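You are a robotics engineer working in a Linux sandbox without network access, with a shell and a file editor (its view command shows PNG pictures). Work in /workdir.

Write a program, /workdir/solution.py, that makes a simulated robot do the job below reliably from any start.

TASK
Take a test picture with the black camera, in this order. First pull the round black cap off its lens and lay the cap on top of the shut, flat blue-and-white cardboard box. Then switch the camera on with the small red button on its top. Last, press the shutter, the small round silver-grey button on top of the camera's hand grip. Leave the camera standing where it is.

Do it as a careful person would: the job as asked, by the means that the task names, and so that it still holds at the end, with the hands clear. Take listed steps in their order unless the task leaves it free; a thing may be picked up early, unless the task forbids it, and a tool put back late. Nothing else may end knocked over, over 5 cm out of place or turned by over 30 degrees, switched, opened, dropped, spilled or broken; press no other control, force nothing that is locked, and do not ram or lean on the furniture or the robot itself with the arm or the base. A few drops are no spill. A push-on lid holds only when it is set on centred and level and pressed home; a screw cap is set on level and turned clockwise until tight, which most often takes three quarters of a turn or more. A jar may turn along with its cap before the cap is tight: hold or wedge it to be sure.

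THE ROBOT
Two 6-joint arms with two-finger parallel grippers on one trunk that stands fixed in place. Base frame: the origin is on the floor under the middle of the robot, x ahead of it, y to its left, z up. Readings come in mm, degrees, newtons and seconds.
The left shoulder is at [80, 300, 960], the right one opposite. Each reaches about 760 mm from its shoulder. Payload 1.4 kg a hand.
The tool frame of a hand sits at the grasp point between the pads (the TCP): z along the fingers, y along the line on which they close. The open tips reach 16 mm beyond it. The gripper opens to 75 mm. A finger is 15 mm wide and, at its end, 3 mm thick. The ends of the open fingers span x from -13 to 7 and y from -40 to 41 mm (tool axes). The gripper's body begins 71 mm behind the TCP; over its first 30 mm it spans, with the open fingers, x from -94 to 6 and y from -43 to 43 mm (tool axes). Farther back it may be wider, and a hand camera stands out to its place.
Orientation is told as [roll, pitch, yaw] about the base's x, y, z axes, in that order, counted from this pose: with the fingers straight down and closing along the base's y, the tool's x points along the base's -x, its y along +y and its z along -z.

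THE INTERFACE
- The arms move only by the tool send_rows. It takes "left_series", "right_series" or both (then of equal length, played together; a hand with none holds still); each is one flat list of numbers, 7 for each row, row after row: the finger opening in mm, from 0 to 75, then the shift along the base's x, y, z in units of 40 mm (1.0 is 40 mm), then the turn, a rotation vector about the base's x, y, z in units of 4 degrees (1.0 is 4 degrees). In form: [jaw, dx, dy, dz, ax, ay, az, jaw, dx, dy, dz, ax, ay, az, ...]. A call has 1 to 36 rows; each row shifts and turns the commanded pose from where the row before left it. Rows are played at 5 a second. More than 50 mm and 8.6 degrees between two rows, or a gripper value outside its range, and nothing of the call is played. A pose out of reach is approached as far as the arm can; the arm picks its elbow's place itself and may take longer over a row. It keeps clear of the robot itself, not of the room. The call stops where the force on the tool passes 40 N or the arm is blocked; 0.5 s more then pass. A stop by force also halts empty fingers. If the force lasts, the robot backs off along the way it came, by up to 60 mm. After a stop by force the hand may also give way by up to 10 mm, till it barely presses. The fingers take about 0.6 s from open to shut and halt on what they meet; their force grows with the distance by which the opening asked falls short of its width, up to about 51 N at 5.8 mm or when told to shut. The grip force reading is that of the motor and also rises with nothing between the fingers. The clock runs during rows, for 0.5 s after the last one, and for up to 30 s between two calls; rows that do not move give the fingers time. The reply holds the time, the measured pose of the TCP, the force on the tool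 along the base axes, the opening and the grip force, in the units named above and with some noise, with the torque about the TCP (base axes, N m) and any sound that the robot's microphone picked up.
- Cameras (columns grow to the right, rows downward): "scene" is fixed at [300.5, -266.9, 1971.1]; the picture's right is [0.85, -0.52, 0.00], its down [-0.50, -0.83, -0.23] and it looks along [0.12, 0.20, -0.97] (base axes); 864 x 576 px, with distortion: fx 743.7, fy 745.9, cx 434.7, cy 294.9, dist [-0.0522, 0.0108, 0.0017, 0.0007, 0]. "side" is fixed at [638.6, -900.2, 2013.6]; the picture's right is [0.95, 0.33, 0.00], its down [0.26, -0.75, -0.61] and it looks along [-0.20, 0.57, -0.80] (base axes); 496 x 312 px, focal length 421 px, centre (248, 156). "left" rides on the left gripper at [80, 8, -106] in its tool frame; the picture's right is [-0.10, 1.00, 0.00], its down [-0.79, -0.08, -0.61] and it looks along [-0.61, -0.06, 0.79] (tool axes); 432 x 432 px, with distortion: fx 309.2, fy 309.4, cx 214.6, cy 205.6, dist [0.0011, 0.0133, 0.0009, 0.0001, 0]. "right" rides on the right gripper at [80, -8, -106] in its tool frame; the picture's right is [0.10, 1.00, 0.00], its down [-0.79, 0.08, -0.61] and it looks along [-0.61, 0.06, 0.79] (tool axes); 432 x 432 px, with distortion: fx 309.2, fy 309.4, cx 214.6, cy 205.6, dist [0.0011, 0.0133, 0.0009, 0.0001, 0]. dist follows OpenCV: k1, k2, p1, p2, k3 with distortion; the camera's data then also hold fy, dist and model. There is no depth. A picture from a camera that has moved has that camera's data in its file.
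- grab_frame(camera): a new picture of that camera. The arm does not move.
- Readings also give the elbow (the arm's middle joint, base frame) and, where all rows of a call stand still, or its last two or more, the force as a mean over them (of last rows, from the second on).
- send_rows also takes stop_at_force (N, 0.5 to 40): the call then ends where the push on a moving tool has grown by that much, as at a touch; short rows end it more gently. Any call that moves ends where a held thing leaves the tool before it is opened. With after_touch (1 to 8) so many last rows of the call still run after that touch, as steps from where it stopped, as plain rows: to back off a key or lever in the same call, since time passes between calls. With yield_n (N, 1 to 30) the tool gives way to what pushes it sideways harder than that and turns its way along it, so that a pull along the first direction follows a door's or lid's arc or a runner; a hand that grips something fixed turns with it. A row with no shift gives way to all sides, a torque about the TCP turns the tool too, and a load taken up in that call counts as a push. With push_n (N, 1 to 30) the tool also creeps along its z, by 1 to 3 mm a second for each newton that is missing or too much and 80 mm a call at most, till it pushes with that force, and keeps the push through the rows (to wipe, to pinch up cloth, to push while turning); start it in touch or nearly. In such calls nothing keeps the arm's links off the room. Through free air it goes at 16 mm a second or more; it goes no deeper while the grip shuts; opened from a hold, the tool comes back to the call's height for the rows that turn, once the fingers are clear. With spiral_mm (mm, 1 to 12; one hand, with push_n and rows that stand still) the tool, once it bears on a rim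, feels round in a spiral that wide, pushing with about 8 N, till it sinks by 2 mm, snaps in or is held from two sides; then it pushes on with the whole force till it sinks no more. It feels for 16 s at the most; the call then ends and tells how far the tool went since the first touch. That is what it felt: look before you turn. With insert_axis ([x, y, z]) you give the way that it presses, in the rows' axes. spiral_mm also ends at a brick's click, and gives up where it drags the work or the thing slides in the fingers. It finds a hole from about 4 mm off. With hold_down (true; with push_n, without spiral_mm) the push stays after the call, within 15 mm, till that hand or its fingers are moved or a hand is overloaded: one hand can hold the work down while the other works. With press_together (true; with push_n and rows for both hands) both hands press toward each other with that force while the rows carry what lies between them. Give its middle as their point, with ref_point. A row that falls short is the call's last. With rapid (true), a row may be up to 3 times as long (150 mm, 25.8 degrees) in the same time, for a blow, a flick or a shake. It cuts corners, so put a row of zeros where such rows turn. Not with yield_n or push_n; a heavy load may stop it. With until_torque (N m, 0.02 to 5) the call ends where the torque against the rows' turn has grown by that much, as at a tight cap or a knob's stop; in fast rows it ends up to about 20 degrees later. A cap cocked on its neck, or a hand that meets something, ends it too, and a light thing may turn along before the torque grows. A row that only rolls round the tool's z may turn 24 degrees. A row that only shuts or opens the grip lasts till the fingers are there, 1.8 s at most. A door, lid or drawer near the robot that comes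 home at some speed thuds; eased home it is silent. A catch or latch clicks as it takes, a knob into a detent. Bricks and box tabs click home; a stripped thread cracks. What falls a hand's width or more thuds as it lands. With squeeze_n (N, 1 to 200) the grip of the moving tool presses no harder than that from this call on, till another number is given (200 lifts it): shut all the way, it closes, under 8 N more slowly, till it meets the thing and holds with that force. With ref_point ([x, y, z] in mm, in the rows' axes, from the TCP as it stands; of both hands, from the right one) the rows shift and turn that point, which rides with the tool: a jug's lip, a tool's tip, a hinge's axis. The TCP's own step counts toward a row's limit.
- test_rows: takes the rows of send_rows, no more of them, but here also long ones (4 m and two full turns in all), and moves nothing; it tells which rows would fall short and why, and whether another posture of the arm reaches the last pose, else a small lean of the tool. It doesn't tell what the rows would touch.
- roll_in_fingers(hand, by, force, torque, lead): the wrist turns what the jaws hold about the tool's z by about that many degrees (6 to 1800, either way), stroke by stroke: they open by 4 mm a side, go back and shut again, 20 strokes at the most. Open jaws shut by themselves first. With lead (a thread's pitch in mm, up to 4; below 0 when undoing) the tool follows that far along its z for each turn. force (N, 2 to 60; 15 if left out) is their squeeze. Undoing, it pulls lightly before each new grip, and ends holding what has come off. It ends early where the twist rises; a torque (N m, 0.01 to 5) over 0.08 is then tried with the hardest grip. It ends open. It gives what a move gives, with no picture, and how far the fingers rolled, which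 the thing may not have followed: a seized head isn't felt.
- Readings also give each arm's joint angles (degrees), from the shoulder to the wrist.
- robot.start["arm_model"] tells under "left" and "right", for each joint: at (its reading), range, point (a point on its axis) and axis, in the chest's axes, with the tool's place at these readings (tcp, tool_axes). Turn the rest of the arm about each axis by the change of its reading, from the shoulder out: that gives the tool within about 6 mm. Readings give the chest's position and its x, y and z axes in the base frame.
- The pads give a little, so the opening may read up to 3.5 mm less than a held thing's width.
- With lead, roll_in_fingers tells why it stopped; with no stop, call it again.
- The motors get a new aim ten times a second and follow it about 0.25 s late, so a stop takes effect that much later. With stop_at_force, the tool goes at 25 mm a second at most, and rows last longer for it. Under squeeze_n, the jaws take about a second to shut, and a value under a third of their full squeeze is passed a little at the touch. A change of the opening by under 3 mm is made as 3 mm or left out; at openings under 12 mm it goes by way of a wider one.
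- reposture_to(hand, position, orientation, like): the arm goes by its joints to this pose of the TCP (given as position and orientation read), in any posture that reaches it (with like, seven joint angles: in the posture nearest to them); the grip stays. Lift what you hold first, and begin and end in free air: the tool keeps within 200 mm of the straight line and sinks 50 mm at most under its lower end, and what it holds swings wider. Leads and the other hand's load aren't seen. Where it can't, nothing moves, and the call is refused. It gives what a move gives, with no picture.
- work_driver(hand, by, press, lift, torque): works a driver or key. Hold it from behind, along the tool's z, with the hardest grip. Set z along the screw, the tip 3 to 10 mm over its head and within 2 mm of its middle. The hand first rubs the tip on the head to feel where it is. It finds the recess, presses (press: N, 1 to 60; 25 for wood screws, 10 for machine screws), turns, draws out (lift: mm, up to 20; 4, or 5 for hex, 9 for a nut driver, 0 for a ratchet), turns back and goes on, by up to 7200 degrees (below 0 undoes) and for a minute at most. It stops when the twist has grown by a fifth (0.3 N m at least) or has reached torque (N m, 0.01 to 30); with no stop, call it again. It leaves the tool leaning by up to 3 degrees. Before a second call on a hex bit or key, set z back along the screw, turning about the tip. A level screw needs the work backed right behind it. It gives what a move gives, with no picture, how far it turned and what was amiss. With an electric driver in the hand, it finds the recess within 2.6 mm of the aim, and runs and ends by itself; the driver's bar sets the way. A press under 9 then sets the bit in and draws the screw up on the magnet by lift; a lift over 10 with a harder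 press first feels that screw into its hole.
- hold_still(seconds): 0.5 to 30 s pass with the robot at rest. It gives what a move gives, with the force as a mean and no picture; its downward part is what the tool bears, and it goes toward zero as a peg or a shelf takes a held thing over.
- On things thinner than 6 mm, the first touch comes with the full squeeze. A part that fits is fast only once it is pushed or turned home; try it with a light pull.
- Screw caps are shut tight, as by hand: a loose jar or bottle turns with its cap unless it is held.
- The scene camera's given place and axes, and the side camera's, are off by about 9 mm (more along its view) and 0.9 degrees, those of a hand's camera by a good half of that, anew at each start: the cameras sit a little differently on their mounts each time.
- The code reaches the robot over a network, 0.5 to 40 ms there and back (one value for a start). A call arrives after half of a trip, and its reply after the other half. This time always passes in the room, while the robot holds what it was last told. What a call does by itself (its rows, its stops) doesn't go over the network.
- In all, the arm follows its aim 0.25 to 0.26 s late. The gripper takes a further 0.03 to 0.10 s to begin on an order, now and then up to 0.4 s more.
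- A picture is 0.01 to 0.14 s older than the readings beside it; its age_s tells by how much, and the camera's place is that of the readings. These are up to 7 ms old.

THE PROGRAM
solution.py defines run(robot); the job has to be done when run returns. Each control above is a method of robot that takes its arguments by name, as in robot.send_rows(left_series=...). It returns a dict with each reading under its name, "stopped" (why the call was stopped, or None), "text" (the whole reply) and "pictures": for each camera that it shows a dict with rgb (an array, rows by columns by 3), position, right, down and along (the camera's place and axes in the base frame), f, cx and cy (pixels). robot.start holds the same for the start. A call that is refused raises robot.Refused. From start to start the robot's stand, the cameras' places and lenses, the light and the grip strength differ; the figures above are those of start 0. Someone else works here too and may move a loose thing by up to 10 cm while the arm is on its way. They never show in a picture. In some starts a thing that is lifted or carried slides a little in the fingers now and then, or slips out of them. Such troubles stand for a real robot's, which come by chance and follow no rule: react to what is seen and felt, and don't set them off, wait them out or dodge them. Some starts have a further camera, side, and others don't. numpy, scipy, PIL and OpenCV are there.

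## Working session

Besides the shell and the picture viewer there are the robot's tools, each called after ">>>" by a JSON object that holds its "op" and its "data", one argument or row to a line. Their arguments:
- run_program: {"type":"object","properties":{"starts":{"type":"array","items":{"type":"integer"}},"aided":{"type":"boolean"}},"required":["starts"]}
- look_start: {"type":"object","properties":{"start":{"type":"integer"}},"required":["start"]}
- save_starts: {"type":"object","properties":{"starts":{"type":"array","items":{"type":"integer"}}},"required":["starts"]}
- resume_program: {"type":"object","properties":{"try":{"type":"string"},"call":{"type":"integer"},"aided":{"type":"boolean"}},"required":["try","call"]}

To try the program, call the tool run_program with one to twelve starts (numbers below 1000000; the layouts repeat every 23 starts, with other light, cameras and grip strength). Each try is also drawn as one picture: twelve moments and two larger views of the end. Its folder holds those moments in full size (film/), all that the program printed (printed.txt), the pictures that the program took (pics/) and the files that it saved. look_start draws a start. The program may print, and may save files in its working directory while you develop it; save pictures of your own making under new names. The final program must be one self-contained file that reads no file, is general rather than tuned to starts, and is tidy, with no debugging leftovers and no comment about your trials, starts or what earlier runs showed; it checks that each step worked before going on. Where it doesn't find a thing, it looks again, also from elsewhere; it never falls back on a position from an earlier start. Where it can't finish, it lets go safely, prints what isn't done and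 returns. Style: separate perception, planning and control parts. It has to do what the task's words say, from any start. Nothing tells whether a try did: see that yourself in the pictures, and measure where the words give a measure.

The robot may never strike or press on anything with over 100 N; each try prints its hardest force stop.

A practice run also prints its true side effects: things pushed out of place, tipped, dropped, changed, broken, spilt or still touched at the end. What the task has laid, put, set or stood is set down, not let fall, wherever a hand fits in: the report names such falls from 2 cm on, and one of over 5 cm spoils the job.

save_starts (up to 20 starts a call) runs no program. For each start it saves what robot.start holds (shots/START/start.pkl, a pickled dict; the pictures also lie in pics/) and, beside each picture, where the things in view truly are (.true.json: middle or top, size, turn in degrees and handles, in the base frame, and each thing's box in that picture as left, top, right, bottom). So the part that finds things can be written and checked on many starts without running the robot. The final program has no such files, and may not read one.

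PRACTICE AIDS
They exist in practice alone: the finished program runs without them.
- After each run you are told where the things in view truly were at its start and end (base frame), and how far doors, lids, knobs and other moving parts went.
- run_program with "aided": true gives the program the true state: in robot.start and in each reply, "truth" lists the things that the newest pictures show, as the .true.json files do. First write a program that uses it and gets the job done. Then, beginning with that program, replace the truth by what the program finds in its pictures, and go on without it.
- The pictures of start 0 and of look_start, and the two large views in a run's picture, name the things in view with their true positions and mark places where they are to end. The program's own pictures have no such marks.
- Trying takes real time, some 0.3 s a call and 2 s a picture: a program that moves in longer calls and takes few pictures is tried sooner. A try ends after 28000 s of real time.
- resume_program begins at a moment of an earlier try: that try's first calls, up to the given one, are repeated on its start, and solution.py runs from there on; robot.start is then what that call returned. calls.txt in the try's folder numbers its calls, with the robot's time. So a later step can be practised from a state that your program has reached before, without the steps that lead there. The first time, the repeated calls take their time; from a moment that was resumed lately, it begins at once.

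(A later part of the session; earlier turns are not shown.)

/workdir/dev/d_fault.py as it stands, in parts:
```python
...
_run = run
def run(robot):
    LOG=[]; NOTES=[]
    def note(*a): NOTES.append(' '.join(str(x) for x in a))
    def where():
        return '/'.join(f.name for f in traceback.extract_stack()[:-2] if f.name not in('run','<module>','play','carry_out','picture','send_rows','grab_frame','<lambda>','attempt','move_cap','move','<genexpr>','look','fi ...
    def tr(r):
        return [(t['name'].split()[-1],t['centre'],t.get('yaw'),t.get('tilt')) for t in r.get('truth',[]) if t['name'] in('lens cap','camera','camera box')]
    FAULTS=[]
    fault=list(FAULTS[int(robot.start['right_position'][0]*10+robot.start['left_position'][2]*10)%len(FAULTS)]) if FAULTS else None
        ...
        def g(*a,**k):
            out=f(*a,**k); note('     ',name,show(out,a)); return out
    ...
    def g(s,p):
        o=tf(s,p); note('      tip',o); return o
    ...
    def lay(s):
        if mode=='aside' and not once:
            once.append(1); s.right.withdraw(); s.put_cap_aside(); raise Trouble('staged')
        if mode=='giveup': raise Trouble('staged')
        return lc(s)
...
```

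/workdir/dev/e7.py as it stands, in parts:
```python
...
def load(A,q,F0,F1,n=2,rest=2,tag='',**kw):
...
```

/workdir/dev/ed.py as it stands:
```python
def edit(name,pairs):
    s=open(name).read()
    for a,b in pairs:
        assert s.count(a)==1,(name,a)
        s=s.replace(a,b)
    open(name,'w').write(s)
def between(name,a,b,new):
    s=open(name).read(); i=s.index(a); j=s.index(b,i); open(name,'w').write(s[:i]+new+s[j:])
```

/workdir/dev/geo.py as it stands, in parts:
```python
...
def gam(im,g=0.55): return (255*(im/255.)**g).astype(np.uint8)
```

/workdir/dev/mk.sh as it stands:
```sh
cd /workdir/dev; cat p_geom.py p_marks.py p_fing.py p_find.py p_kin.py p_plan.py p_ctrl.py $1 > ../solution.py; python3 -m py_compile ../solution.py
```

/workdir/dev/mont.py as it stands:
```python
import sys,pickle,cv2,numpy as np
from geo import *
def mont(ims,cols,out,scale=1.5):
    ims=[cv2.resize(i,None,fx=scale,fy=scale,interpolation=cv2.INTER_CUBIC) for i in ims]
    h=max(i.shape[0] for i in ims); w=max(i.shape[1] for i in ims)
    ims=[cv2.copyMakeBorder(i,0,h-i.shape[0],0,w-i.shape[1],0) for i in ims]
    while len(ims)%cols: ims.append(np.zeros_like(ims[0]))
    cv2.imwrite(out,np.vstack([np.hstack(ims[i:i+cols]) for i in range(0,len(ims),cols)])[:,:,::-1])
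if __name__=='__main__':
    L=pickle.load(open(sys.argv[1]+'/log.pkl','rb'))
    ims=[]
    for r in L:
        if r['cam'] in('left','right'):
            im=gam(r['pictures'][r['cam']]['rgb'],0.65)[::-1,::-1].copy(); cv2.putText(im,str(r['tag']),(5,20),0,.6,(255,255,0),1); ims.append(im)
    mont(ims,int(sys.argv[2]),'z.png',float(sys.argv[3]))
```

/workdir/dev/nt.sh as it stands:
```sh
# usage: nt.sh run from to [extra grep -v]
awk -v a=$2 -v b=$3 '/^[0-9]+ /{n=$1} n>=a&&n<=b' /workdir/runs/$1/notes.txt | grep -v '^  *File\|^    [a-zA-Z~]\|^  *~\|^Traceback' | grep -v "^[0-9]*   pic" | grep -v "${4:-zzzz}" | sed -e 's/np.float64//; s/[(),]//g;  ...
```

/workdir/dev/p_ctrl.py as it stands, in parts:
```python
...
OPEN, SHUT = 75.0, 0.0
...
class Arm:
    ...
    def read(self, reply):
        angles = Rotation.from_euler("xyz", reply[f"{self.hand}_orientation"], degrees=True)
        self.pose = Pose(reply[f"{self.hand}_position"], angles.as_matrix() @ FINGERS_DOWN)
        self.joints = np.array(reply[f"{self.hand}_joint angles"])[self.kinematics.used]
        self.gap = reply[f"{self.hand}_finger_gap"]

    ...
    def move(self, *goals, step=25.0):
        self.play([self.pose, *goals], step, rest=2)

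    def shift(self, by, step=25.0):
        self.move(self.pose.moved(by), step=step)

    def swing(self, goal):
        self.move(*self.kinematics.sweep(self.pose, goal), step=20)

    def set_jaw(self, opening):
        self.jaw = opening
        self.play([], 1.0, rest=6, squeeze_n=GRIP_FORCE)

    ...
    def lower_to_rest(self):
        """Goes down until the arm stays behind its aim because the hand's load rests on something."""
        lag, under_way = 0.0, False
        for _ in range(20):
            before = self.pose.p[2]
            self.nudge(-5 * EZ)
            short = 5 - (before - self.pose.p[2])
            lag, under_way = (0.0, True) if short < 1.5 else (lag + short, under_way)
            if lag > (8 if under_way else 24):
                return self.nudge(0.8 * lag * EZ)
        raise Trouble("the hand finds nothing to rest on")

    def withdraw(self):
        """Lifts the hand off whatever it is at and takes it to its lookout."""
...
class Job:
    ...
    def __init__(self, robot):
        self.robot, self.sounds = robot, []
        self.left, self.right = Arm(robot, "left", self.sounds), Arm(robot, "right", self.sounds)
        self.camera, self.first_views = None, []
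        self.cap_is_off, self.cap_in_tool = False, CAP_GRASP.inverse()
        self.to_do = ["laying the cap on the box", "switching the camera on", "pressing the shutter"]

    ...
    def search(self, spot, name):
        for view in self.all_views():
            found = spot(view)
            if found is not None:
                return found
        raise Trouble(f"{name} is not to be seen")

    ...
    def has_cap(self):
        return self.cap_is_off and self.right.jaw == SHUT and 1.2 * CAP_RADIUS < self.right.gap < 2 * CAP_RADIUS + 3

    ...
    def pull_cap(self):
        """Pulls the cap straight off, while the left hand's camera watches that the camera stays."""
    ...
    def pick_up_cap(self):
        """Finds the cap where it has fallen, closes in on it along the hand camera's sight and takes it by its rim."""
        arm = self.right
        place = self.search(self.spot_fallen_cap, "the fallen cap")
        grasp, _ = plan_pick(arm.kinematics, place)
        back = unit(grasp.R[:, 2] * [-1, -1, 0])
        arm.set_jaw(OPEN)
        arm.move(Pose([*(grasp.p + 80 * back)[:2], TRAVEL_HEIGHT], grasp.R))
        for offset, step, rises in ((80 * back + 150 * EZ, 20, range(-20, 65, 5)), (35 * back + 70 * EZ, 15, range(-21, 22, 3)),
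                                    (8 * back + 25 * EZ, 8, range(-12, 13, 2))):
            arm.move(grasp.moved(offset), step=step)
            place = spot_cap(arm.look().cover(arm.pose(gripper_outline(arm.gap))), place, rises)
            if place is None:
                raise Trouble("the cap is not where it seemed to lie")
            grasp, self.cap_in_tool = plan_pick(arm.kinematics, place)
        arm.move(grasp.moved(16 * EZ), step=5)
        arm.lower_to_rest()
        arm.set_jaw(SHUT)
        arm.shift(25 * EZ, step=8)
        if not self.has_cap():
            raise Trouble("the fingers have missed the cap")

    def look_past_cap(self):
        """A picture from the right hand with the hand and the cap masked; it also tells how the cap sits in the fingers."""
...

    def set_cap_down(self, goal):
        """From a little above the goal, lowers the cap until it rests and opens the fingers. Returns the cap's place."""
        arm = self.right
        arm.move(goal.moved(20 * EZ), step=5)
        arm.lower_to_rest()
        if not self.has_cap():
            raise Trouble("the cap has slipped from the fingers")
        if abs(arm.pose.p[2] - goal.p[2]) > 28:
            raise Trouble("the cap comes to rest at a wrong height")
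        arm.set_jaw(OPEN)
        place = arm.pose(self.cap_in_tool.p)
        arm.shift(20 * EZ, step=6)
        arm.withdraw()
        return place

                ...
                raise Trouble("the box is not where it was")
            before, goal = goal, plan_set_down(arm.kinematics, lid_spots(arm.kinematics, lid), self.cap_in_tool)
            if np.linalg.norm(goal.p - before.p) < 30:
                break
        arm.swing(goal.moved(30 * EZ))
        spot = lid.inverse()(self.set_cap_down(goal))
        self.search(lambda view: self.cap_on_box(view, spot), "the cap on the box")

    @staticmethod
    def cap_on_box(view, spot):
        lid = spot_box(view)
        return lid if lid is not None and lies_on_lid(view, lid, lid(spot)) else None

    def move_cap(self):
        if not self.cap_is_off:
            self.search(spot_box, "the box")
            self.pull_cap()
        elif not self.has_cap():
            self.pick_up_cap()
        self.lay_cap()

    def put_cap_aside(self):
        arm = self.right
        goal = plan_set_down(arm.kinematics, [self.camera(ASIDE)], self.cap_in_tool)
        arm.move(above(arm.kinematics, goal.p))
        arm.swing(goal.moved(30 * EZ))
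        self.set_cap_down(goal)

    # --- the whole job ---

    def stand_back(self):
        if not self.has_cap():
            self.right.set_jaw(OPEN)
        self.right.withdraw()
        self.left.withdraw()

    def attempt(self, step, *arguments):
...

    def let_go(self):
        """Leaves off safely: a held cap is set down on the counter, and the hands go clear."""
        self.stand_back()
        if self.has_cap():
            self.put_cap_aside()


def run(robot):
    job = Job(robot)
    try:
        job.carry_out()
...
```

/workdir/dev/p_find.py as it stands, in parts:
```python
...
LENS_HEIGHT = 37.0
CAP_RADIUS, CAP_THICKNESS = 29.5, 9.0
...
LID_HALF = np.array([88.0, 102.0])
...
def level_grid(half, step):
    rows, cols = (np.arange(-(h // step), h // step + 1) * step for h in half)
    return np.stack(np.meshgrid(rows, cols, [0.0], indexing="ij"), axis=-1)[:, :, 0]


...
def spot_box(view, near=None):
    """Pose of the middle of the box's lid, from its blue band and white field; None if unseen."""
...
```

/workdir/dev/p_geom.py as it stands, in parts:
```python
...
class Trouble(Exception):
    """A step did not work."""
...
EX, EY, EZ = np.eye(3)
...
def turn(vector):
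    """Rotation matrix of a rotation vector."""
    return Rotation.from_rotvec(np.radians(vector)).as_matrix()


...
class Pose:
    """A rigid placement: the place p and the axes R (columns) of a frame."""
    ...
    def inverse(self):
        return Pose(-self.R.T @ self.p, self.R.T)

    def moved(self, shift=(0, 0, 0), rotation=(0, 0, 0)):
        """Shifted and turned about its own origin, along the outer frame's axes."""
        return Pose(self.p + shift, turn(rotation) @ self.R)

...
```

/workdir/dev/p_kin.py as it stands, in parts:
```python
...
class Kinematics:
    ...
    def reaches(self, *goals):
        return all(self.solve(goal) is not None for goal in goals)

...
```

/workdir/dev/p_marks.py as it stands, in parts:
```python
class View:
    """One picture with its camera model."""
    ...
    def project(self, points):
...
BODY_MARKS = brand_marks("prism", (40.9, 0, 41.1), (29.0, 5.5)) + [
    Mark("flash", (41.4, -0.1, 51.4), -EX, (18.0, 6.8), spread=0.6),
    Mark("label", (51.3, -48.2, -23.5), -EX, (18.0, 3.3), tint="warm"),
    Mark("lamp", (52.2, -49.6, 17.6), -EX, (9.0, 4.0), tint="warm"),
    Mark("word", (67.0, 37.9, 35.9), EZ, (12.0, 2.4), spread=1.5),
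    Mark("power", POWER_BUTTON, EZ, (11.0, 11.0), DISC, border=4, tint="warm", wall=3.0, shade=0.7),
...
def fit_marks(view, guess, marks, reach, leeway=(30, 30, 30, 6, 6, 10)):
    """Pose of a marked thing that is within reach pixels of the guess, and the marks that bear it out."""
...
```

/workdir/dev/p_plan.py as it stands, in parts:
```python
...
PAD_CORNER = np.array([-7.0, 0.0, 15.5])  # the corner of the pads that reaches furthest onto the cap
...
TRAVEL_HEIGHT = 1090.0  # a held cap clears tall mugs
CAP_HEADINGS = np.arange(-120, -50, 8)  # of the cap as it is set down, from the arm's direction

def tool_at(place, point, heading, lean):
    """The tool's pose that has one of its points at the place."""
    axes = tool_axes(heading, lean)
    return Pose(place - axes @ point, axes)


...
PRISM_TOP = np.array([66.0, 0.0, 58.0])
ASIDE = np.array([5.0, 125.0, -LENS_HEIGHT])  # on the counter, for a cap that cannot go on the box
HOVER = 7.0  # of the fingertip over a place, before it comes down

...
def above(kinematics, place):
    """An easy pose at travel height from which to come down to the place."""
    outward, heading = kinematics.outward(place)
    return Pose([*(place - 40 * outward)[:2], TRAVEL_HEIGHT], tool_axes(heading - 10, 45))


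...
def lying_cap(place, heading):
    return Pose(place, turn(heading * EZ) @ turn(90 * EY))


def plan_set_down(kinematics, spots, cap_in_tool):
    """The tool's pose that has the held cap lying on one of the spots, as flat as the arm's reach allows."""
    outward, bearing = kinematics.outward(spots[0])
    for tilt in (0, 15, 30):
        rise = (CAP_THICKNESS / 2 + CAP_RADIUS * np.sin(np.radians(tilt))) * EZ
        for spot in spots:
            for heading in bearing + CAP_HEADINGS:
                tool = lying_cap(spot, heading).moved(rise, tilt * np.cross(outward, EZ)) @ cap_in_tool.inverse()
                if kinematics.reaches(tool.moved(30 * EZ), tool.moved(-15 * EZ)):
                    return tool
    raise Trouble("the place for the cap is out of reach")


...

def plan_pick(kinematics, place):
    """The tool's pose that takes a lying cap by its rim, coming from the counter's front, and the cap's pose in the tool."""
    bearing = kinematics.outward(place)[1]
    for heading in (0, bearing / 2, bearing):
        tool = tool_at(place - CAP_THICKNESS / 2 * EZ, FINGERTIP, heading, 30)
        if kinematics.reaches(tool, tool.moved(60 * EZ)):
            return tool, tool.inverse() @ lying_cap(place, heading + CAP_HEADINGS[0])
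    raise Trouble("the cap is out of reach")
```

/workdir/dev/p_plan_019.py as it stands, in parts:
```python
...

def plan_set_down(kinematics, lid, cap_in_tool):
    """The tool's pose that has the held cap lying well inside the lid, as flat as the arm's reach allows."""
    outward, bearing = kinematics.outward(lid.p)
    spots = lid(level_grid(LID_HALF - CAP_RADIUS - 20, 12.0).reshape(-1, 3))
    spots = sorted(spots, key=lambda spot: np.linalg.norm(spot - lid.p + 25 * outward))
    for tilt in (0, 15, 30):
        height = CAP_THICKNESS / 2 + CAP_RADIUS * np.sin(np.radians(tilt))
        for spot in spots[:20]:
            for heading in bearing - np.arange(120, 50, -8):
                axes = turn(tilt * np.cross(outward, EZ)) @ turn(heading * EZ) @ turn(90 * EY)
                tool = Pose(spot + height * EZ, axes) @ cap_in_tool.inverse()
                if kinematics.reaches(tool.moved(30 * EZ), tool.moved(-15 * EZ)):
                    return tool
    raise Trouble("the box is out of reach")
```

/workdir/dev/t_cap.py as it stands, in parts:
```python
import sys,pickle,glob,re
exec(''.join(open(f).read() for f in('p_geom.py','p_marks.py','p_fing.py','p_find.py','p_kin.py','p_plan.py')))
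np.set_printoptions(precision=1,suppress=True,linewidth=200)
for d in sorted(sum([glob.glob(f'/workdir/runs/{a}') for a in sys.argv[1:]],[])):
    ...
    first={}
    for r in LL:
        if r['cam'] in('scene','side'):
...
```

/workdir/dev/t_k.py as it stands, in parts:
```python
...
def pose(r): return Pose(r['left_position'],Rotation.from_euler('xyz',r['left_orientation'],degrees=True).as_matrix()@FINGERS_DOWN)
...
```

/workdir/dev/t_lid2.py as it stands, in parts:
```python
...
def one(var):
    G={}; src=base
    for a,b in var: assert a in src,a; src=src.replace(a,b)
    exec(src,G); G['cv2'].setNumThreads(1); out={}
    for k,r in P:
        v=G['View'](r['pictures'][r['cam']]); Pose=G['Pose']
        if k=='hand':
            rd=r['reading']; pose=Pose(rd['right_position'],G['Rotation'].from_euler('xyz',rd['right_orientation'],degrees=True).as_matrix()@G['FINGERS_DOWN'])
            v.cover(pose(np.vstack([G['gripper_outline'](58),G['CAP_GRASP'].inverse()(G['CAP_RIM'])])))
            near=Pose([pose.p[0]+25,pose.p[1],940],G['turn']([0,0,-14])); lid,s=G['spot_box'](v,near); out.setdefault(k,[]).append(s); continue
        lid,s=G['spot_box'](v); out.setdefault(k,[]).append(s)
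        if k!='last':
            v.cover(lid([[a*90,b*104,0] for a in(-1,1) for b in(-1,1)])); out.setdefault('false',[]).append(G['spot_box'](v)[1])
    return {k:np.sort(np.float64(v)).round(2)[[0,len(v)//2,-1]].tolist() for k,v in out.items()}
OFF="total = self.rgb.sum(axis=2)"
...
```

```bash
cd /workdir/dev; grep -A4 STAGED ../runs/022_start2/notes.txt | grep 'STAGED\|fit_marks\|spot_' | sed -e 's/np.float64//; s/[(),]//g; s/  */ /g' | cut -c1-110; python3 - <<'E'
from ed import *
between('p_ctrl.py','    def set_cap_down','    @staticmethod','''    def over_lid(self):
        """The right hand's pose that has the cap a little above its place on the lid."""
        return plan_set_down(self.right.kinematics, self.lid, self.cap_in_tool).moved(CAP_HOVER * EZ)

    def carry_cap(self):
        arm = self.right
        arm.move(above(arm.kinematics, self.over_lid().p))
        arm.swing(self.over_lid())

    def release_cap(self):
        arm = self.right
        arm.set_jaw(OPEN)
        arm.shift(20 * EZ, step=6)
        arm.withdraw()

    def lay_cap(self):
        """Carries the cap over the box, measures the lid from there and sets the cap down on it."""
        arm = self.right
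        self.look_past_cap()
        arm.move(Pose([*arm.pose.p[:2], TRAVEL_HEIGHT], arm.pose.R))
        self.lid = self.search(spot_box, "the box")
        self.carry_cap()
        for _ in range(4):
            before, lid = self.lid, spot_box(self.look_past_cap(), self.lid)
            if lid is None:
                raise Trouble("the box is not where it was")
            self.lid = lid
            arm.swing(self.over_lid())
            if np.linalg.norm(lid.p - before.p) < 35:
                break
        else:
            raise Trouble("the box does not stay in one place")
        arm.lower_to_rest()
        place = arm.pose(self.cap_in_tool.p)
        if not self.has_cap():
            raise Trouble("the cap has slipped from the fingers")
        if not -20 < place[2] - lid.p[2] < 40:
            raise Trouble("the cap does not come to rest on the lid")
        self.release_cap()
        self.search(lambda view: self.cap_on_box(view, lid.inverse()(place)), "the cap on the box")

''')
between('p_ctrl.py','    def move_cap','    # --- the whole job','''    def move_cap(self):
        if not self.cap_is_off:
            self.lid = self.search(spot_box, "the box")
            self.over_lid()  # the cap stays on the lens unless the box is within reach
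            self.pull_cap()
        elif not self.has_cap():
            self.pick_up_cap()
        self.lay_cap()

''')
between('p_ctrl.py','    def let_go','def run(','''    def let_go(self):
        """Leaves off safely: the hands go clear, and a held cap is set down where the box was seen last."""
        self.stand_back()
        if self.has_cap():
            self.carry_cap()
            self.right.lower_to_rest()
            self.release_cap()


''')
edit('p_ctrl.py',[("self.camera, self.first_views = None, []","self.camera, self.lid, self.first_views = None, None, []"),
("        arm.move(grasp.moved(16 * EZ), step=5)\n","        arm.move(grasp.moved(20 * EZ), step=5)\n"),
("        for _ in range(20):\n            before = self.pose.p[2]","        for _ in range(24):\n            before = self.pose.p[2]")])
between('p_plan.py','def plan_set_down','def plan_pick','''def plan_set_down(kinematics, lid, cap_in_tool):
    """The tool's pose that has the held cap lying well inside the lid, as flat as the arm's reach allows."""
    outward, bearing = kinematics.outward(lid.p)
    spots = lid(level_grid(LID_HALF - CAP_RADIUS - 20, 12.0).reshape(-1, 3))
    spots = sorted(spots, key=lambda spot: np.linalg.norm(spot - lid.p + 25 * outward))
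    for tilt in (0, 15, 30):
        rise = (CAP_THICKNESS / 2 + CAP_RADIUS * np.sin(np.radians(tilt))) * EZ
        for spot in spots[:20]:
            for heading in bearing + CAP_HEADINGS:
                tool = lying_cap(spot, heading).moved(rise, tilt * np.cross(outward, EZ)) @ cap_in_tool.inverse()
                if kinematics.reaches(tool.moved(CAP_HOVER * EZ), tool.moved(-15 * EZ)):
                    return tool
    raise Trouble("the box is out of reach")


''')
edit('p_plan.py',[("ASIDE = np.array([5.0, 125.0, -LENS_HEIGHT])  # on the counter, for a cap that cannot go on the box\n",""),
("CAP_HEADINGS = np","CAP_HOVER = 30.0  # of the cap over the lid, before it is lowered\nCAP_HEADINGS = np")])
edit('d_fault.py',[("once.append(1); s.right.withdraw(); s.put_cap_aside(); raise Trouble('staged')",
"""once.append(1); a=s.right; a.move(Pose([*a.pose.p[:2],1060],a.pose.R)); g=tool_at(s.camera((5,135,-5)),PAD_CORNER,15,25)
            a.move(g.moved(110*EZ)); a.move(g,step=10); a.set_jaw(OPEN); a.shift(60*EZ); raise Trouble('staged')""")])
E
sh mk.sh d_fault.py
```

```text
 STAGED 50 -80 0
 fit_marks [446.3 -56. 945.5] [-2.5 12.7 6.6] 3
 STAGED -50 85 0
 fit_marks [ 464.1 -320. 972.5] [ 92.1 56.1 -96.9] 3
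 STAGED -60 70 0
 fit_marks [437. -19.7 948.9] [-0.7 -4. -0.5] 7
```

>>> {"op": "run_program", "data": {
  "starts": [5,3,1],
  "aided": true
}}

```text
start 5: the program ran to its end; ended at 170 s after 150 calls; force stops 0; side effects: none; picture: runs/023_start5/film.png
truly, at the start (base frame, mm): lens focus ring middle [457.0, -12.0, 937.0], turned to 0.0 degrees (shut 0.0, open 90.0); camera box middle [544.0, -414.0, 918.0], turned -104.0 degrees; camera power button middle [497.0, 42.0, 973.0], slid to -0.0 (shut 0.0, open 2.0); shutter button middle [474.0, 42.0, 973.0], slid to -0.0 (shut 0.0, open 2.0); rinse button middle [377.0, -296.0, 754.0], slid to -0.0 (shut 0.0, open 2.0); start button middle [377.0, -339.0, 756.0], slid to -0.0 (shut 0.0, open 2.0); washer power button middle [377.0, -376.0, 768.0], slid to -0.0 (shut 0.0, open 2.0); soak button middle [377.0, -259.0, 754.0], slid to -0.0 (shut 0.0, open 2.0); hot button middle [377.0, -222.0, 754.0], slid to -0.0 (shut 0.0, open 2.0); program dial middle [369.0, -461.0, 771.0], turned to 0.0 degrees (shut 0.0, open 324.0); latte mug middle [471.0, -207.0, 964.0], turned 166.0 degrees; camera box lid middle [544.0, -414.0, 939.0], turned to -0.0 degrees (shut 0.0, open 150.0); tea mug middle [541.0, -152.0, 954.0], turned 167.0 degrees; soap drawer middle [442.0, -46.0, 791.0], slid to 0.0 (shut 0.0, open 190.0); lens cap middle [435.0, -12.0, 937.0], turned -90.0 degrees; mode dial middle [512.0, -54.0, 978.0], turned to 0.0 degrees (shut 0.0, open 200.0)
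truly, at the end (base frame, mm): lens focus ring middle [457.0, -12.0, 937.0], turned to 0.0 degrees (shut 0.0, open 90.0); camera box middle [544.0, -414.0, 918.0], turned -104.0 degrees; camera power button middle [497.0, 42.0, 973.0], slid to -0.0 (shut 0.0, open 2.0); shutter button middle [474.0, 42.0, 973.0], slid to -0.0 (shut 0.0, open 2.0); latte mug middle [471.0, -207.0, 964.0], turned 166.0 degrees; lens cap middle [475.0, 98.0, 905.0], turned -84.0 degrees; tea mug middle [541.0, -152.0, 954.0], turned 167.0 degrees; mode dial middle [512.0, -54.0, 978.0], turned to 0.0 degrees (shut 0.0, open 200.0); camera battery middle [525.0, 39.0, 962.0], turned -90.0 degrees; camera box lid middle [544.0, -414.0, 939.0], turned to -0.0 degrees (shut 0.0, open 150.0); camera middle [501.0, -10.0, 948.0], turned -90.0 degrees; soap drawer middle [442.0, -46.0, 791.0], slid to 0.0 (shut 0.0, open 190.0); left heat dial middle [712.0, -246.0, 1192.0], turned to 0.0 degrees (shut 0.0, open 300.0); program dial middle [369.0, -461.0, 771.0], turned to 0.0 degrees (shut 0.0, open 324.0); fryer timer dial middle [706.0, -354.0, 1192.0], turned to 0.0 degrees (shut 0.0, open 300.0); tumbler middle [670.0, 60.0, 946.0], turned -90.0 degrees
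truly, parts that move: lens focus ring turns from 0 (shut) to 90 (open) degrees: 0 at the start, 0 to 0.1 on the way, 0 at the end; camera power button slides from 0 (shut) to 2 (open) mm: -0 at the start, -0 to -0 on the way, -0 at the end; shutter button slides from 0 (shut) to 2 (open) mm: -0 at the start, -0 to -0 on the way, -0 at the end; rinse button slides from 0 (shut) to 2 (open) mm: -0 at the start, -0 to -0 on the way, -0 at the end; start button slides from 0 (shut) to 2 (open) mm: -0 at the start, -0 to -0 on the way, -0 at the end; washer power button slides from 0 (shut) to 2 (open) mm: -0 at the start, -0 to -0 on the way, -0 at the end; soak button slides from 0 (shut) to 2 (open) mm: -0 at the start, -0 to -0 on the way, -0 at the end; hot button slides from 0 (shut) to 2 (open) mm: -0 at the start, -0 to -0 on the way, -0 at the end
MODE aside
Trying again: staged.
Trying again: the fallen cap is not to be seen.
Trying again: the fallen cap is not to be seen.
Trying again: the fallen cap is not to be seen.
Giving up: the fallen cap is not to be seen. Not done: laying the cap on the box; switching the camera on; pressing the shutter.

start 3: the program ran to its end; ended at 169 s after 152 calls; force stops 0; side effects: camera/cap on the floor; picture: runs/023_start3/film.png
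truly, at the start (base frame, mm): lens focus ring middle [407.0, 38.0, 937.0], turned to 0.0 degrees (shut 0.0, open 90.0); camera box middle [494.0, -364.0, 918.0], turned -104.0 degrees; camera power button middle [447.0, 92.0, 973.0], slid to -0.0 (shut 0.0, open 2.0); shutter button middle [424.0, 92.0, 973.0], slid to -0.0 (shut 0.0, open 2.0); washer power button middle [327.0, -326.0, 768.0], slid to -0.0 (shut 0.0, open 2.0); start button middle [327.0, -289.0, 756.0], slid to -0.0 (shut 0.0, open 2.0); rinse button middle [327.0, -246.0, 754.0], slid to -0.0 (shut 0.0, open 2.0); program dial middle [319.0, -411.0, 771.0], turned to 0.0 degrees (shut 0.0, open 324.0); soak button middle [327.0, -209.0, 754.0], slid to -0.0 (shut 0.0, open 2.0); hot button middle [327.0, -172.0, 754.0], slid to -0.0 (shut 0.0, open 2.0); latte mug middle [421.0, -157.0, 964.0], turned 166.0 degrees; camera box lid middle [494.0, -364.0, 939.0], turned to -0.0 degrees (shut 0.0, open 150.0); lens cap middle [385.0, 38.0, 937.0], turned -90.0 degrees; camera battery middle [474.0, 89.0, 962.0], turned -90.0 degrees; tea mug middle [491.0, -102.0, 954.0], turned 167.0 degrees; camera middle [451.0, 40.0, 948.0], turned -90.0 degrees
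truly, at the end (base frame, mm): lens focus ring middle [407.0, 37.0, 937.0], turned to -0.0 degrees (shut 0.0, open 90.0); camera box middle [494.0, -364.0, 918.0], turned -104.0 degrees; camera power button middle [447.0, 92.0, 973.0], slid to -0.0 (shut 0.0, open 2.0); shutter button middle [424.0, 91.0, 973.0], slid to -0.0 (shut 0.0, open 2.0); latte mug middle [421.0, -157.0, 964.0], turned 166.0 degrees; camera battery middle [474.0, 89.0, 962.0], turned -89.0 degrees; camera box lid middle [494.0, -364.0, 939.0], turned to -0.0 degrees (shut 0.0, open 150.0); tea mug middle [491.0, -102.0, 954.0], turned 167.0 degrees; camera middle [451.0, 40.0, 948.0], turned -89.0 degrees; mode dial middle [463.0, -4.0, 978.0], turned to 0.0 degrees (shut 0.0, open 200.0); fryer timer dial middle [656.0, -304.0, 1192.0], turned to 0.0 degrees (shut 0.0, open 300.0); left heat dial middle [662.0, -196.0, 1192.0], turned to 0.0 degrees (shut 0.0, open 300.0); program dial middle [319.0, -411.0, 771.0], turned to 0.0 degrees (shut 0.0, open 324.0); tumbler middle [620.0, 110.0, 946.0], turned -90.0 degrees; left fryer drawer middle [678.0, -241.0, 992.0], slid to 0.0 (shut 0.0, open 200.0); right heat dial middle [651.0, -412.0, 1192.0], turned to 0.0 degrees (shut 0.0, open 300.0)
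truly, parts that move: lens focus ring turns from 0 (shut) to 90 (open) degrees: 0 at the start, 0 to 0 on the way, -0 at the end; camera power button slides from 0 (shut) to 2 (open) mm: -0 at the start, -0 to -0 on the way, -0 at the end; shutter button slides from 0 (shut) to 2 (open) mm: -0 at the start, -0 to -0 on the way, -0 at the end; washer power button slides from 0 (shut) to 2 (open) mm: -0 at the start, -0 to -0 on the way, -0 at the end; start button slides from 0 (shut) to 2 (open) mm: -0 at the start, -0 to -0 on the way, -0 at the end; rinse button slides from 0 (shut) to 2 (open) mm: -0 at the start, -0 to -0 on the way, -0 at the end; program dial turns from 0 (shut) to 324 (open) degrees: 0 at the start, 0 to 0 on the way, 0 at the end; soak button slides from 0 (shut) to 2 (open) mm: -0 at the start, -0 to -0 on the way, -0 at the end
MODE aside
Trying again: the right arm was stopped: stopped in row 7 (right hand): the held thing left the tool; the commanded pose is now the measured one.
Trying again: the fallen cap is not to be seen.
Trying again: the fallen cap is not to be seen.
Trying again: the fallen cap is not to be seen.
Giving up: the fallen cap is not to be seen. Not done: laying the cap on the box; switching the camera on; pressing the shutter.

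start 1: the program ran to its end; ended at 106 s after 70 calls; force stops 0; side effects: none; picture: runs/023_start1/film.png
truly, at the start (base frame, mm): lens focus ring middle [457.0, -62.0, 937.0], turned to 0.0 degrees (shut 0.0, open 90.0); camera box middle [544.0, -464.0, 918.0], turned -104.0 degrees; shutter button middle [474.0, -8.0, 973.0], slid to -0.0 (shut 0.0, open 2.0); soak button middle [377.0, -309.0, 754.0], slid to -0.0 (shut 0.0, open 2.0); hot button middle [377.0, -272.0, 754.0], slid to -0.0 (shut 0.0, open 2.0); rinse button middle [377.0, -346.0, 754.0], slid to -0.0 (shut 0.0, open 2.0); start button middle [377.0, -389.0, 756.0], slid to -0.0 (shut 0.0, open 2.0); washer power button middle [377.0, -426.0, 768.0], slid to -0.0 (shut 0.0, open 2.0); latte mug middle [471.0, -257.0, 964.0], turned 166.0 degrees; program dial middle [369.0, -511.0, 771.0], turned to 0.0 degrees (shut 0.0, open 324.0); soap drawer middle [442.0, -96.0, 791.0], slid to 0.0 (shut 0.0, open 190.0); tea mug middle [541.0, -202.0, 954.0], turned 167.0 degrees; lens cap middle [435.0, -62.0, 937.0], turned -90.0 degrees; camera box lid middle [544.0, -464.0, 939.0], turned to -0.0 degrees (shut 0.0, open 150.0); mode dial middle [512.0, -104.0, 978.0], turned to 0.0 degrees (shut 0.0, open 200.0); camera middle [501.0, -60.0, 948.0], turned -90.0 degrees
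truly, at the end (base frame, mm): lens focus ring middle [457.0, -62.0, 937.0], turned to 0.0 degrees (shut 0.0, open 90.0); camera box middle [544.0, -464.0, 918.0], turned -104.0 degrees; camera power button middle [497.0, -8.0, 973.0], slid to -0.0 (shut 0.0, open 2.0); shutter button middle [474.0, -8.0, 973.0], slid to -0.0 (shut 0.0, open 2.0); latte mug middle [471.0, -257.0, 964.0], turned 166.0 degrees; mode dial middle [512.0, -104.0, 978.0], turned to 0.0 degrees (shut 0.0, open 200.0); tea mug middle [541.0, -202.0, 954.0], turned 167.0 degrees; camera middle [501.0, -60.0, 948.0], turned -90.0 degrees; lens cap middle [527.0, -450.0, 944.0], turned 133.0 degrees; camera battery middle [525.0, -11.0, 962.0], turned -90.0 degrees; camera box lid middle [544.0, -464.0, 939.0], turned to -0.0 degrees (shut 0.0, open 150.0); soap drawer middle [442.0, -96.0, 791.0], slid to 0.0 (shut 0.0, open 190.0); left heat dial middle [712.0, -296.0, 1192.0], turned to 0.0 degrees (shut 0.0, open 300.0); fryer timer dial middle [706.0, -404.0, 1192.0], turned to 0.0 degrees (shut 0.0, open 300.0); left fryer drawer middle [728.0, -341.0, 992.0], slid to 0.0 (shut 0.0, open 200.0); program dial middle [369.0, -511.0, 771.0], turned to 0.0 degrees (shut 0.0, open 324.0)
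truly, parts that move: lens focus ring turns from 0 (shut) to 90 (open) degrees: 0 at the start, 0 to 0 on the way, 0 at the end; shutter button slides from 0 (shut) to 2 (open) mm: -0 at the start, -0 to -0 on the way, -0 at the end; soak button slides from 0 (shut) to 2 (open) mm: -0 at the start, -0 to -0 on the way, -0 at the end; hot button slides from 0 (shut) to 2 (open) mm: -0 at the start, -0 to -0 on the way, -0 at the end; rinse button slides from 0 (shut) to 2 (open) mm: -0 at the start, -0 to -0 on the way, -0 at the end; start button slides from 0 (shut) to 2 (open) mm: -0 at the start, -0 to -0 on the way, -0 at the end; washer power button slides from 0 (shut) to 2 (open) mm: -0 at the start, -0 to -0 on the way, -0 at the end; program dial turns from 0 (shut) to 324 (open) degrees: 0 at the start, 0 to 0 on the way, 0 at the end
MODE giveup
Trying again: staged.
Trying again: staged.
Trying again: staged.
Trying again: staged.
Giving up: staged. Not done: laying the cap on the box; switching the camera on; pressing the shutter.
```

```bash
cd /workdir/dev; python3 t_cap.py '023_start5'; grep -B12 -A3 'held thing' ../runs/023_start3/notes.txt | grep -v fit_marks | sed -e 's/np.float64//; s/[(),]//g; s/  */ /g; s/\.0\b//g' -e "s/'box' [^']*//" | cut -c1-220; python3 - <<'E'
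import pickle,cv2,numpy as np
from mont import gam
L=pickle.load(open('../runs/023_start5/log.pkl','rb'))
R=[r for r in L if 'pick_up' in r['tag']][:3]
ims=[gam(r['pictures'][r['cam']]['rgb'],.65) for r in R]
ims=[cv2.resize(i,None,fx=432/i.shape[0],fy=432/i.shape[0]) for i in ims]
cv2.imwrite('z.png',np.hstack(ims)[:,:,::-1])
E
```

```text
_start5 [(0.74, 0.58, 'side', [408.0, 788.0]), (0.73, 0.58, 'side', [408.0, 788.0]), (0.73, 0.57, 'side', [408.0, 792.0])]
49 r pull_cap/shift t 48.3 at [354.5 40.7 939.9] F [1.5 2.7 0.5] gap 56.6 q [ 63. 17. 108. 15. 141. 46.] 
50 pic left pull_cap/see_camera ['cap' [373 37 938] -89 90 'camera' [451 40 948] -89 0]
51 r pull_cap/shift t 50 at [349.7 40.8 941.1] F [ 1.7 3.6 -0.8] gap 56.6 q [ 64. 17. 108. 16. 141. 47.] 
52 pic left pull_cap/see_camera ['cap' [368 38 940] -89 89 'camera' [451 40 948] -89 0]
53 r pull_cap/shift t 51.6 at [335.8 38. 947. ] F [ 0.5 -3.1 -1.9] gap 55.8 q [ 66. 16. 108. 21. 142. 49.] 
54 l pull_cap/withdraw/lift_off t 53.1 at [ 449.3 38. 1030.9] F [-7.4 4.1 -5.4] gap 0 q [ 31. 22. 70. 53. 77. -22.] 
55 l pull_cap/withdraw/shift t 55.1 at [ 442.7 44.2 1069.1] F [-5. 1.3 -3.6] gap 0 q [ 31. 23. 61. 62. 77. -22.] 
56 l pull_cap/withdraw/swing t 58 at [ 411. 65. 1085.3] F [ 2.4 -3. 2.5] gap 0 q [31. 5. 83. 48. 80. -9.] 
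57 l pull_cap/withdraw/swing t 62.4 at [ 331.3 250.4 1093.5] F [ 0.9 -1.1 -0.4] gap 0 q [ 15. -26. 107. 54. 101. 11.] 
58 r lay t 65.5 at [ 336.8 38.5 1065.9] F [ 0.6 -0.6 -1. ] gap 9 q [ 66. 12. 85. 46. 143. 49.] stopped in row 7 right hand: the held thing left the tool; the commanded pose is now the measured one thud thud thud
59 r stand_back/set_jaw t 67.6 at [ 336.8 38. 1065.8] F [-0.4 -1. 0.1] gap 74.7 q [ 66. 12. 85. 46. 143. 49.] 
60 r stand_back/withdraw/swing t 72.6 at [ 332.9 -247.1 1093.6] F [0.8 1.4 1.7] gap 74.7 q [ 16. -26. 107. 54. 101. 12.] 
61 pic scene pick_up_cap ['camera' [451 40 948] -89 0]
```

View /workdir/dev/z.png

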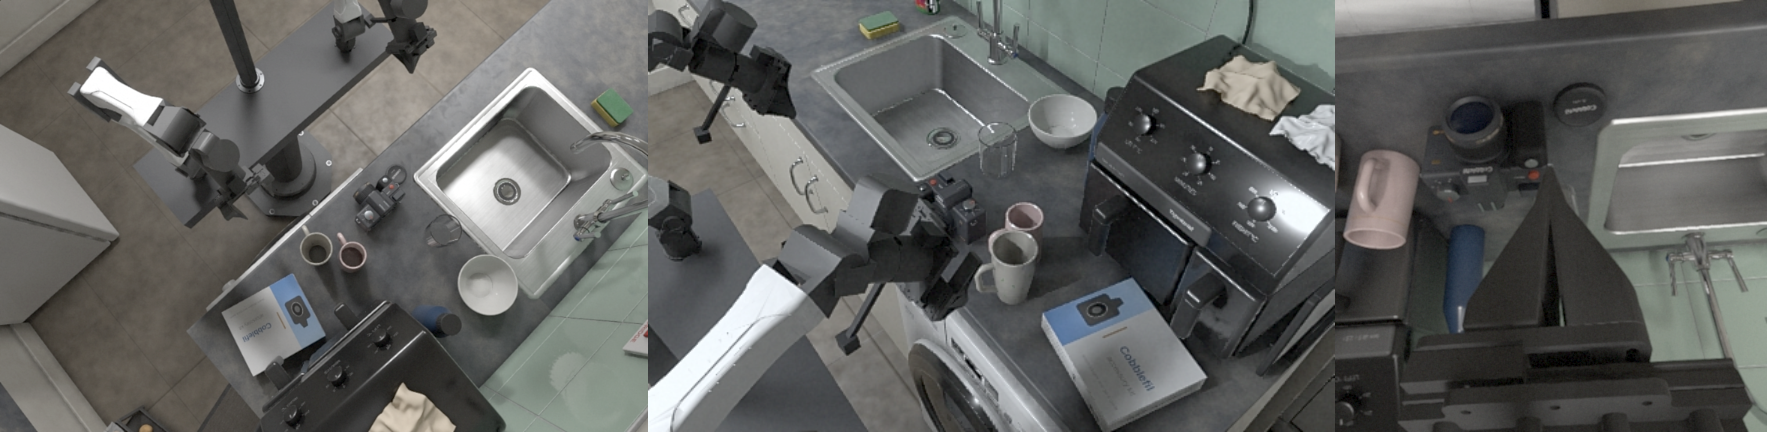

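```bash
cd /workdir/dev; awk '/^[0-9]+ /{n=$1} n>=24&&n<=52' ../runs/023_start3/notes.txt | grep -v 'fit_marks' | sed -e 's/np.float64//; s/[(),]//g; s/  */ /g; s/\.0\b//g; s/ t [0-9.]* at//; s/ q \[[^]]*\]//' -e "s/'box' [^']*//; s/'camera' [^']*//" | cut -c1-150; grep fit_fingers ../runs/023_start3/notes.txt; python3 - <<'E'
import glob,re
for d in sorted(glob.glob('/workdir/runs/01[6-9]_*')+glob.glob('/workdir/runs/02*')):
    t=open(d+'/notes.txt').read()
    a=re.findall(r'grip_cap/set_jaw[^\n]*gap (5[\d.]+)[^\n]*?(pop)?\n(?:[^\n]*\n[^\n]*\n +corner (\[.*?\]))?',t)
    g=re.findall(r' r (?:pull_cap/shift|lay_cap\S*) t[^\n]*gap (5[\d.]+)',t)
    if a: print(d.split('/')[-1],[(x,p,re.sub(' +',' ',c)) for x,p,c in a],g[-1:] )
E
```

```text
24 r pull_cap/grip_cap/home_in [336. 38.5 937.6] F [-1.1 -1.7 1.2] gap 75 
25 pic right pull_cap/grip_cap/home_in/see_camera ['cap' [385 38 937] -90 90 
 corner [-32.5 -1.6 -1.7] 
26 r pull_cap/grip_cap/home_in [355.5 38.9 938.9] F [-2.1 -2.7 -0.8] gap 75 
27 pic right pull_cap/grip_cap/home_in/see_camera ['cap' [385 38 937] -90 90 
 corner [-14. -0.8 -1.3] 
28 r pull_cap/grip_cap/home_in [367.1 39.2 940.3] F [-2.2 -3.7 -0.5] gap 75 
29 pic right pull_cap/grip_cap/home_in/see_camera ['cap' [385 38 937] -90 90 
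 corner [-2.2 -0.8 -0. ] 
30 r pull_cap/grip_cap/home_in [370.5 41.7 943.1] F [-0.1 -1.5 0.9] gap 75 
31 pic right pull_cap/grip_cap/home_in/see_camera ['cap' [385 38 937] -90 90 
 corner [1.1 2.1 2.8] 
32 r pull_cap/grip_cap/home_in [370.7 40.5 939.9] F [-2. -3. 0.] gap 75 
33 pic right pull_cap/grip_cap/home_in/see_camera ['cap' [385 38 937] -90 90 
 corner [ 1.5 0.7 -0.3] 
34 r pull_cap/grip_cap/home_in/nudge [370.8 40.5 939.9] F [-1.7 -2.3 -0.6] gap 75 
35 pic right pull_cap/grip_cap/home_in/see_camera ['cap' [385 38 937] -90 90 
 corner [ 1.6 0.7 -0.3] 
36 r pull_cap/grip_cap/home_in [370.8 40.4 940. ] F [-0.8 -1.6 0.1] gap 75 
37 pic right pull_cap/grip_cap/home_in/see_camera ['cap' [385 38 937] -90 90 
 corner [ 1.6 0.7 -0.3] 
38 r pull_cap/grip_cap/home_in [369.8 40.4 939.7] F [-0.5 -0.5 0.3] gap 75 
39 pic right pull_cap/grip_cap/home_in/see_camera ['cap' [385 38 937] -90 90 
 corner [ 1.2 0.1 -0.7] 
40 r pull_cap/grip_cap/set_jaw [368.2 39.2 938. ] F [-0.3 -3. -0.4] gap 56.6 
41 pic right pull_cap/grip_cap/see_camera ['cap' [385 37 937] -89 90 
 corner [-0.9 0. -2.7] shut
42 pic left pull_cap/see_camera ['cap' [385 37 937] -89 90 
43 r pull_cap/shift [366.9 40.1 938.1] F [ 0.3 -1.8 0.3] gap 56.6 
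44 pic left pull_cap/see_camera ['cap' [385 37 937] -89 90 
45 r pull_cap/shift [364.2 40.7 937.8] F [ 1.3 -0.3 0. ] gap 56.6 pop
46 pic left pull_cap/see_camera ['cap' [383 37 937] -90 90 
47 r pull_cap/shift [359. 40. 936.7] F [ 2.1 3.8 -0.1] gap 56.6 
48 pic left pull_cap/see_camera ['cap' [377 37 935] -90 90 
49 r pull_cap/shift [354.5 40.7 939.9] F [1.5 2.7 0.5] gap 56.6 
50 pic left pull_cap/see_camera ['cap' [373 37 938] -89 90 
51 r pull_cap/shift [349.7 40.8 941.1] F [ 1.7 3.6 -0.8] gap 56.6 
52 pic left pull_cap/see_camera ['cap' [368 38 940] -89 89 
      fit_fingers (([ 1.1,  1.4, -3.5]), np.float64(0.79))
      fit_fingers (([-1.3,  1.7, -6.8]), np.float64(0.47))
      fit_fingers (([-1.3,  1.5, -6.7]), np.float64(0.53))
016_start40 [('57.7', '', '[1.9 0.4 0.7]')] ['57.7']
016_start41 [('57.7', '', '[ 1.3 0. -1.5]')] ['57.7']
016_start42 [('57.9', '', '[ 1.3 -0.2 0.6]')] ['57.6']
016_start47 [('57.7', '', '[ 2.4 0.1 -0.7]')] ['57.7']
017_start47 [('57.7', '', '[ 0.9 -0.2 0.1]')] ['57.7']
018_start49 [('57.4', 'pop', '')] []
018_start50 [('57.6', '', '[ 1.6 -0.1 2.1]')] ['57.6']
018_start51 [('57.6', '', '[ 0.6 -0. 0.1]')] ['57.6']
018_start53 [('57.3', '', '[-0.5 -0.3 -3.4]')] ['57.1']
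019_start49 [('57.7', '', '[2. 0. 0.4]')] ['57.7']
019_start52 [('57.8', '', '[ 0. 0. -1.]')] ['57.8']
020_start54 [('57.6', 'pop', '')] ['57.6']
020_start57 [('57.5', '', '[ 0.4 0. -1.1]')] ['57.5']
020_start58 [('57.7', '', '[ 1.1 0.1 -0.5]')] ['57.7']
020_start59 [('57.7', '', '[1.5 0. 2. ]')] ['57.7']
020_start60 [('57.5', '', '[0.6 0. 2. ]')] ['57.5']
020_start61 [('56.8', '', '[-1.6 0. -1.3]'), ('57.8', '', '[2.7 0.1 0.3]')] ['57.8']
020_start63 [('57.6', '', '[ 0.4 0.1 -0.8]')] ['57.6']
020_start64 [('57.8', '', '[ 0.8 0. -1.3]')] ['57.8']
020_start65 [('57.8', '', '[ 1. 0.1 -0.1]')] ['57.8']
021_start1 [('57.8', '', '[1.7 0. 0.2]')] ['57.8']
021_start2 [('57.4', 'pop', '')] ['57.4']
021_start5 [('57.8', '', '[2.6 0.1 0.5]')] ['57.8']
021_start7 [('57.6', '', '[ 0.2 0.1 -2.2]')] ['57.6']
021_start8 [('57.6', '', '[1.1 0. 2.3]')] ['57.2']
022_start1 [('57.8', '', '[0.2 0.1 0.2]')] ['57.8']
022_start2 [('57.8', '', '[0.8 0.1 0.2]')] ['57.8']
022_start5 [('57.8', '', '[1.6 0.1 0.8]')] ['57.8']
022_start7 [('57.8', '', '[ 1. 0.1 -1. ]')] ['57.8']
023_start1 [('57.8', '', '[1.3 0. 1.4]')] ['57.8']
023_start3 [('56.6', '', '[-0.9 0. -2.7]')] ['55.8']
023_start5 [('57.8', '', '[ 0.5 0.1 -0.4]')] ['57.8']
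```

```bash
cd /workdir/dev; python3 - <<'E'
import glob,re
for d in sorted(glob.glob('/workdir/runs/019_*')+glob.glob('/workdir/runs/02*')):
    t=open(d+'/notes.txt').read()
    a=re.findall(r'corner (\[[^\n]*?\]) \n[^\n]*grip_cap/set_jaw[^\n]*gap (5[\d.]+)[^\n]*?(pop)?\n(?:[^\n]*\n[^\n]*\n +corner (\[.*?\]))?',t)
    for b,x,p,c in a: print(d.split('/')[-1][4:],re.sub(' +',' ',f'{b}->{c} {x} {p}'),end=' | ')
E
cat > t_lens.py <<'E'
import sys,pickle,glob,re
exec(''.join(open(f).read() for f in('p_geom.py','p_marks.py','p_fing.py','p_find.py','p_kin.py','p_plan.py')))
from mont import gam
d='/workdir/runs/020_start65'
L={r['n']:r for r in pickle.load(open(d+'/log.pkl','rb'))}; t=open(d+'/notes.txt').read()
I=re.findall(r'(\d+)   pic left (\S+) .*\n +fit_marks \(\(\(\[(.*?)\]\), \(\[(.*?)\]\)\), (\d+)\)',t)
sel=[i for i in I if 'pull_cap/steady' in i[1]][:1]+[i for i in I if 'press/reach' in i[1]][:1]+[i for i in I if 'press/reach' in i[1]][2:3]
ims=[]
for n,w,p,rv,k in sel:
    v=View(L[int(n)]['pictures']['left']); pose,f=fit_marks(v,Pose(eval(p),turn(eval(rv))),BODY_MARKS,45)
    c=v.project(pose((8,0,5))); K=5
    M=np.float32([[K,0,300-K*c[0]],[0,K,300-K*c[1]]])
    im=cv2.warpAffine(gam(L[int(n)]['pictures']['left']['rgb'],.45),M,(600,600),flags=cv2.INTER_CUBIC)
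    for x,col in((-4.5,(255,0,0)),(4.5,(0,255,0))):
        for a in np.radians(np.arange(0,360,6)):
            q=(v.project(pose((x,29.5*np.cos(a),29.5*np.sin(a))))-c)*K+300; cv2.circle(im,tuple(q.round().astype(int).tolist()),1,col,-1)
    ims.append(im[::-1,::-1])
cv2.imwrite('z.png',np.hstack(ims)[:,:,::-1])
E
python3 t_lens.py
```

```text
start49 [ 0.8 -0.1 0.6]->[2. 0. 0.4] 57.7  | start52 [-0.1 -0.4 -0.7]->[ 0. 0. -1.] 57.8  | start54 [ 1.3 0.3 -0.5]-> 57.6 pop | start57 [-0.4 -0.4 -1.2]->[ 0.4 0. -1.1] 57.5  | start58 [ 1.1 -0.5 0.3]->[ 1.1 0.1 -0.5] 57.7  | start59 [0.8 0. 2. ]->[1.5 0. 2. ] 57.7  | start60 [-0.4 0.1 1.7]->[0.6 0. 2. ] 57.5  | start61 [-0.9 -0.1 -1. ]->[-1.6 0. -1.3] 56.8  | start61 [2.4 0.5 2.4]->[2.7 0.1 0.3] 57.8  | start63 [ 0.5 -0.4 -0.2]->[ 0.4 0.1 -0.8] 57.6  | start64 [ 0.6 -0.2 -1.5]->[ 0.8 0. -1.3] 57.8  | start65 [ 0. -0.1 0.2]->[ 1. 0.1 -0.1] 57.8  | start1 [ 0. -0. -0.7]->[1.7 0. 0.2] 57.8  | start2 [ 1.1 -0.3 -1. ]-> 57.4 pop | start5 [ 0.7 -0.4 -0.4]->[2.6 0.1 0.5] 57.8  | start7 [-0.1 -0.2 -1. ]->[ 0.2 0.1 -2.2] 57.6  | start8 [0.3 0.4 1.8]->[1.1 0. 2.3] 57.6  | start1 [-0.8 0.1 0.1]->[0.2 0.1 0.2] 57.8  | start2 [ 0.1 -0.1 -0. ]->[0.8 0.1 0.2] 57.8  | start5 [-0.8 -0.4 -0.7]->[1.6 0.1 0.8] 57.8  | start7 [ 0.9 0.2 -1. ]->[ 1. 0.1 -1. ] 57.8  | start1 [0.7 0.6 0.8]->[1.3 0. 1.4] 57.8  | start3 [ 1.2 0.1 -0.7]->[-0.9 0. -2.7] 56.6  | start5 [-0.7 0.1 -1.4]->[ 0.5 0.1 -0.4] 57.8  | 
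```

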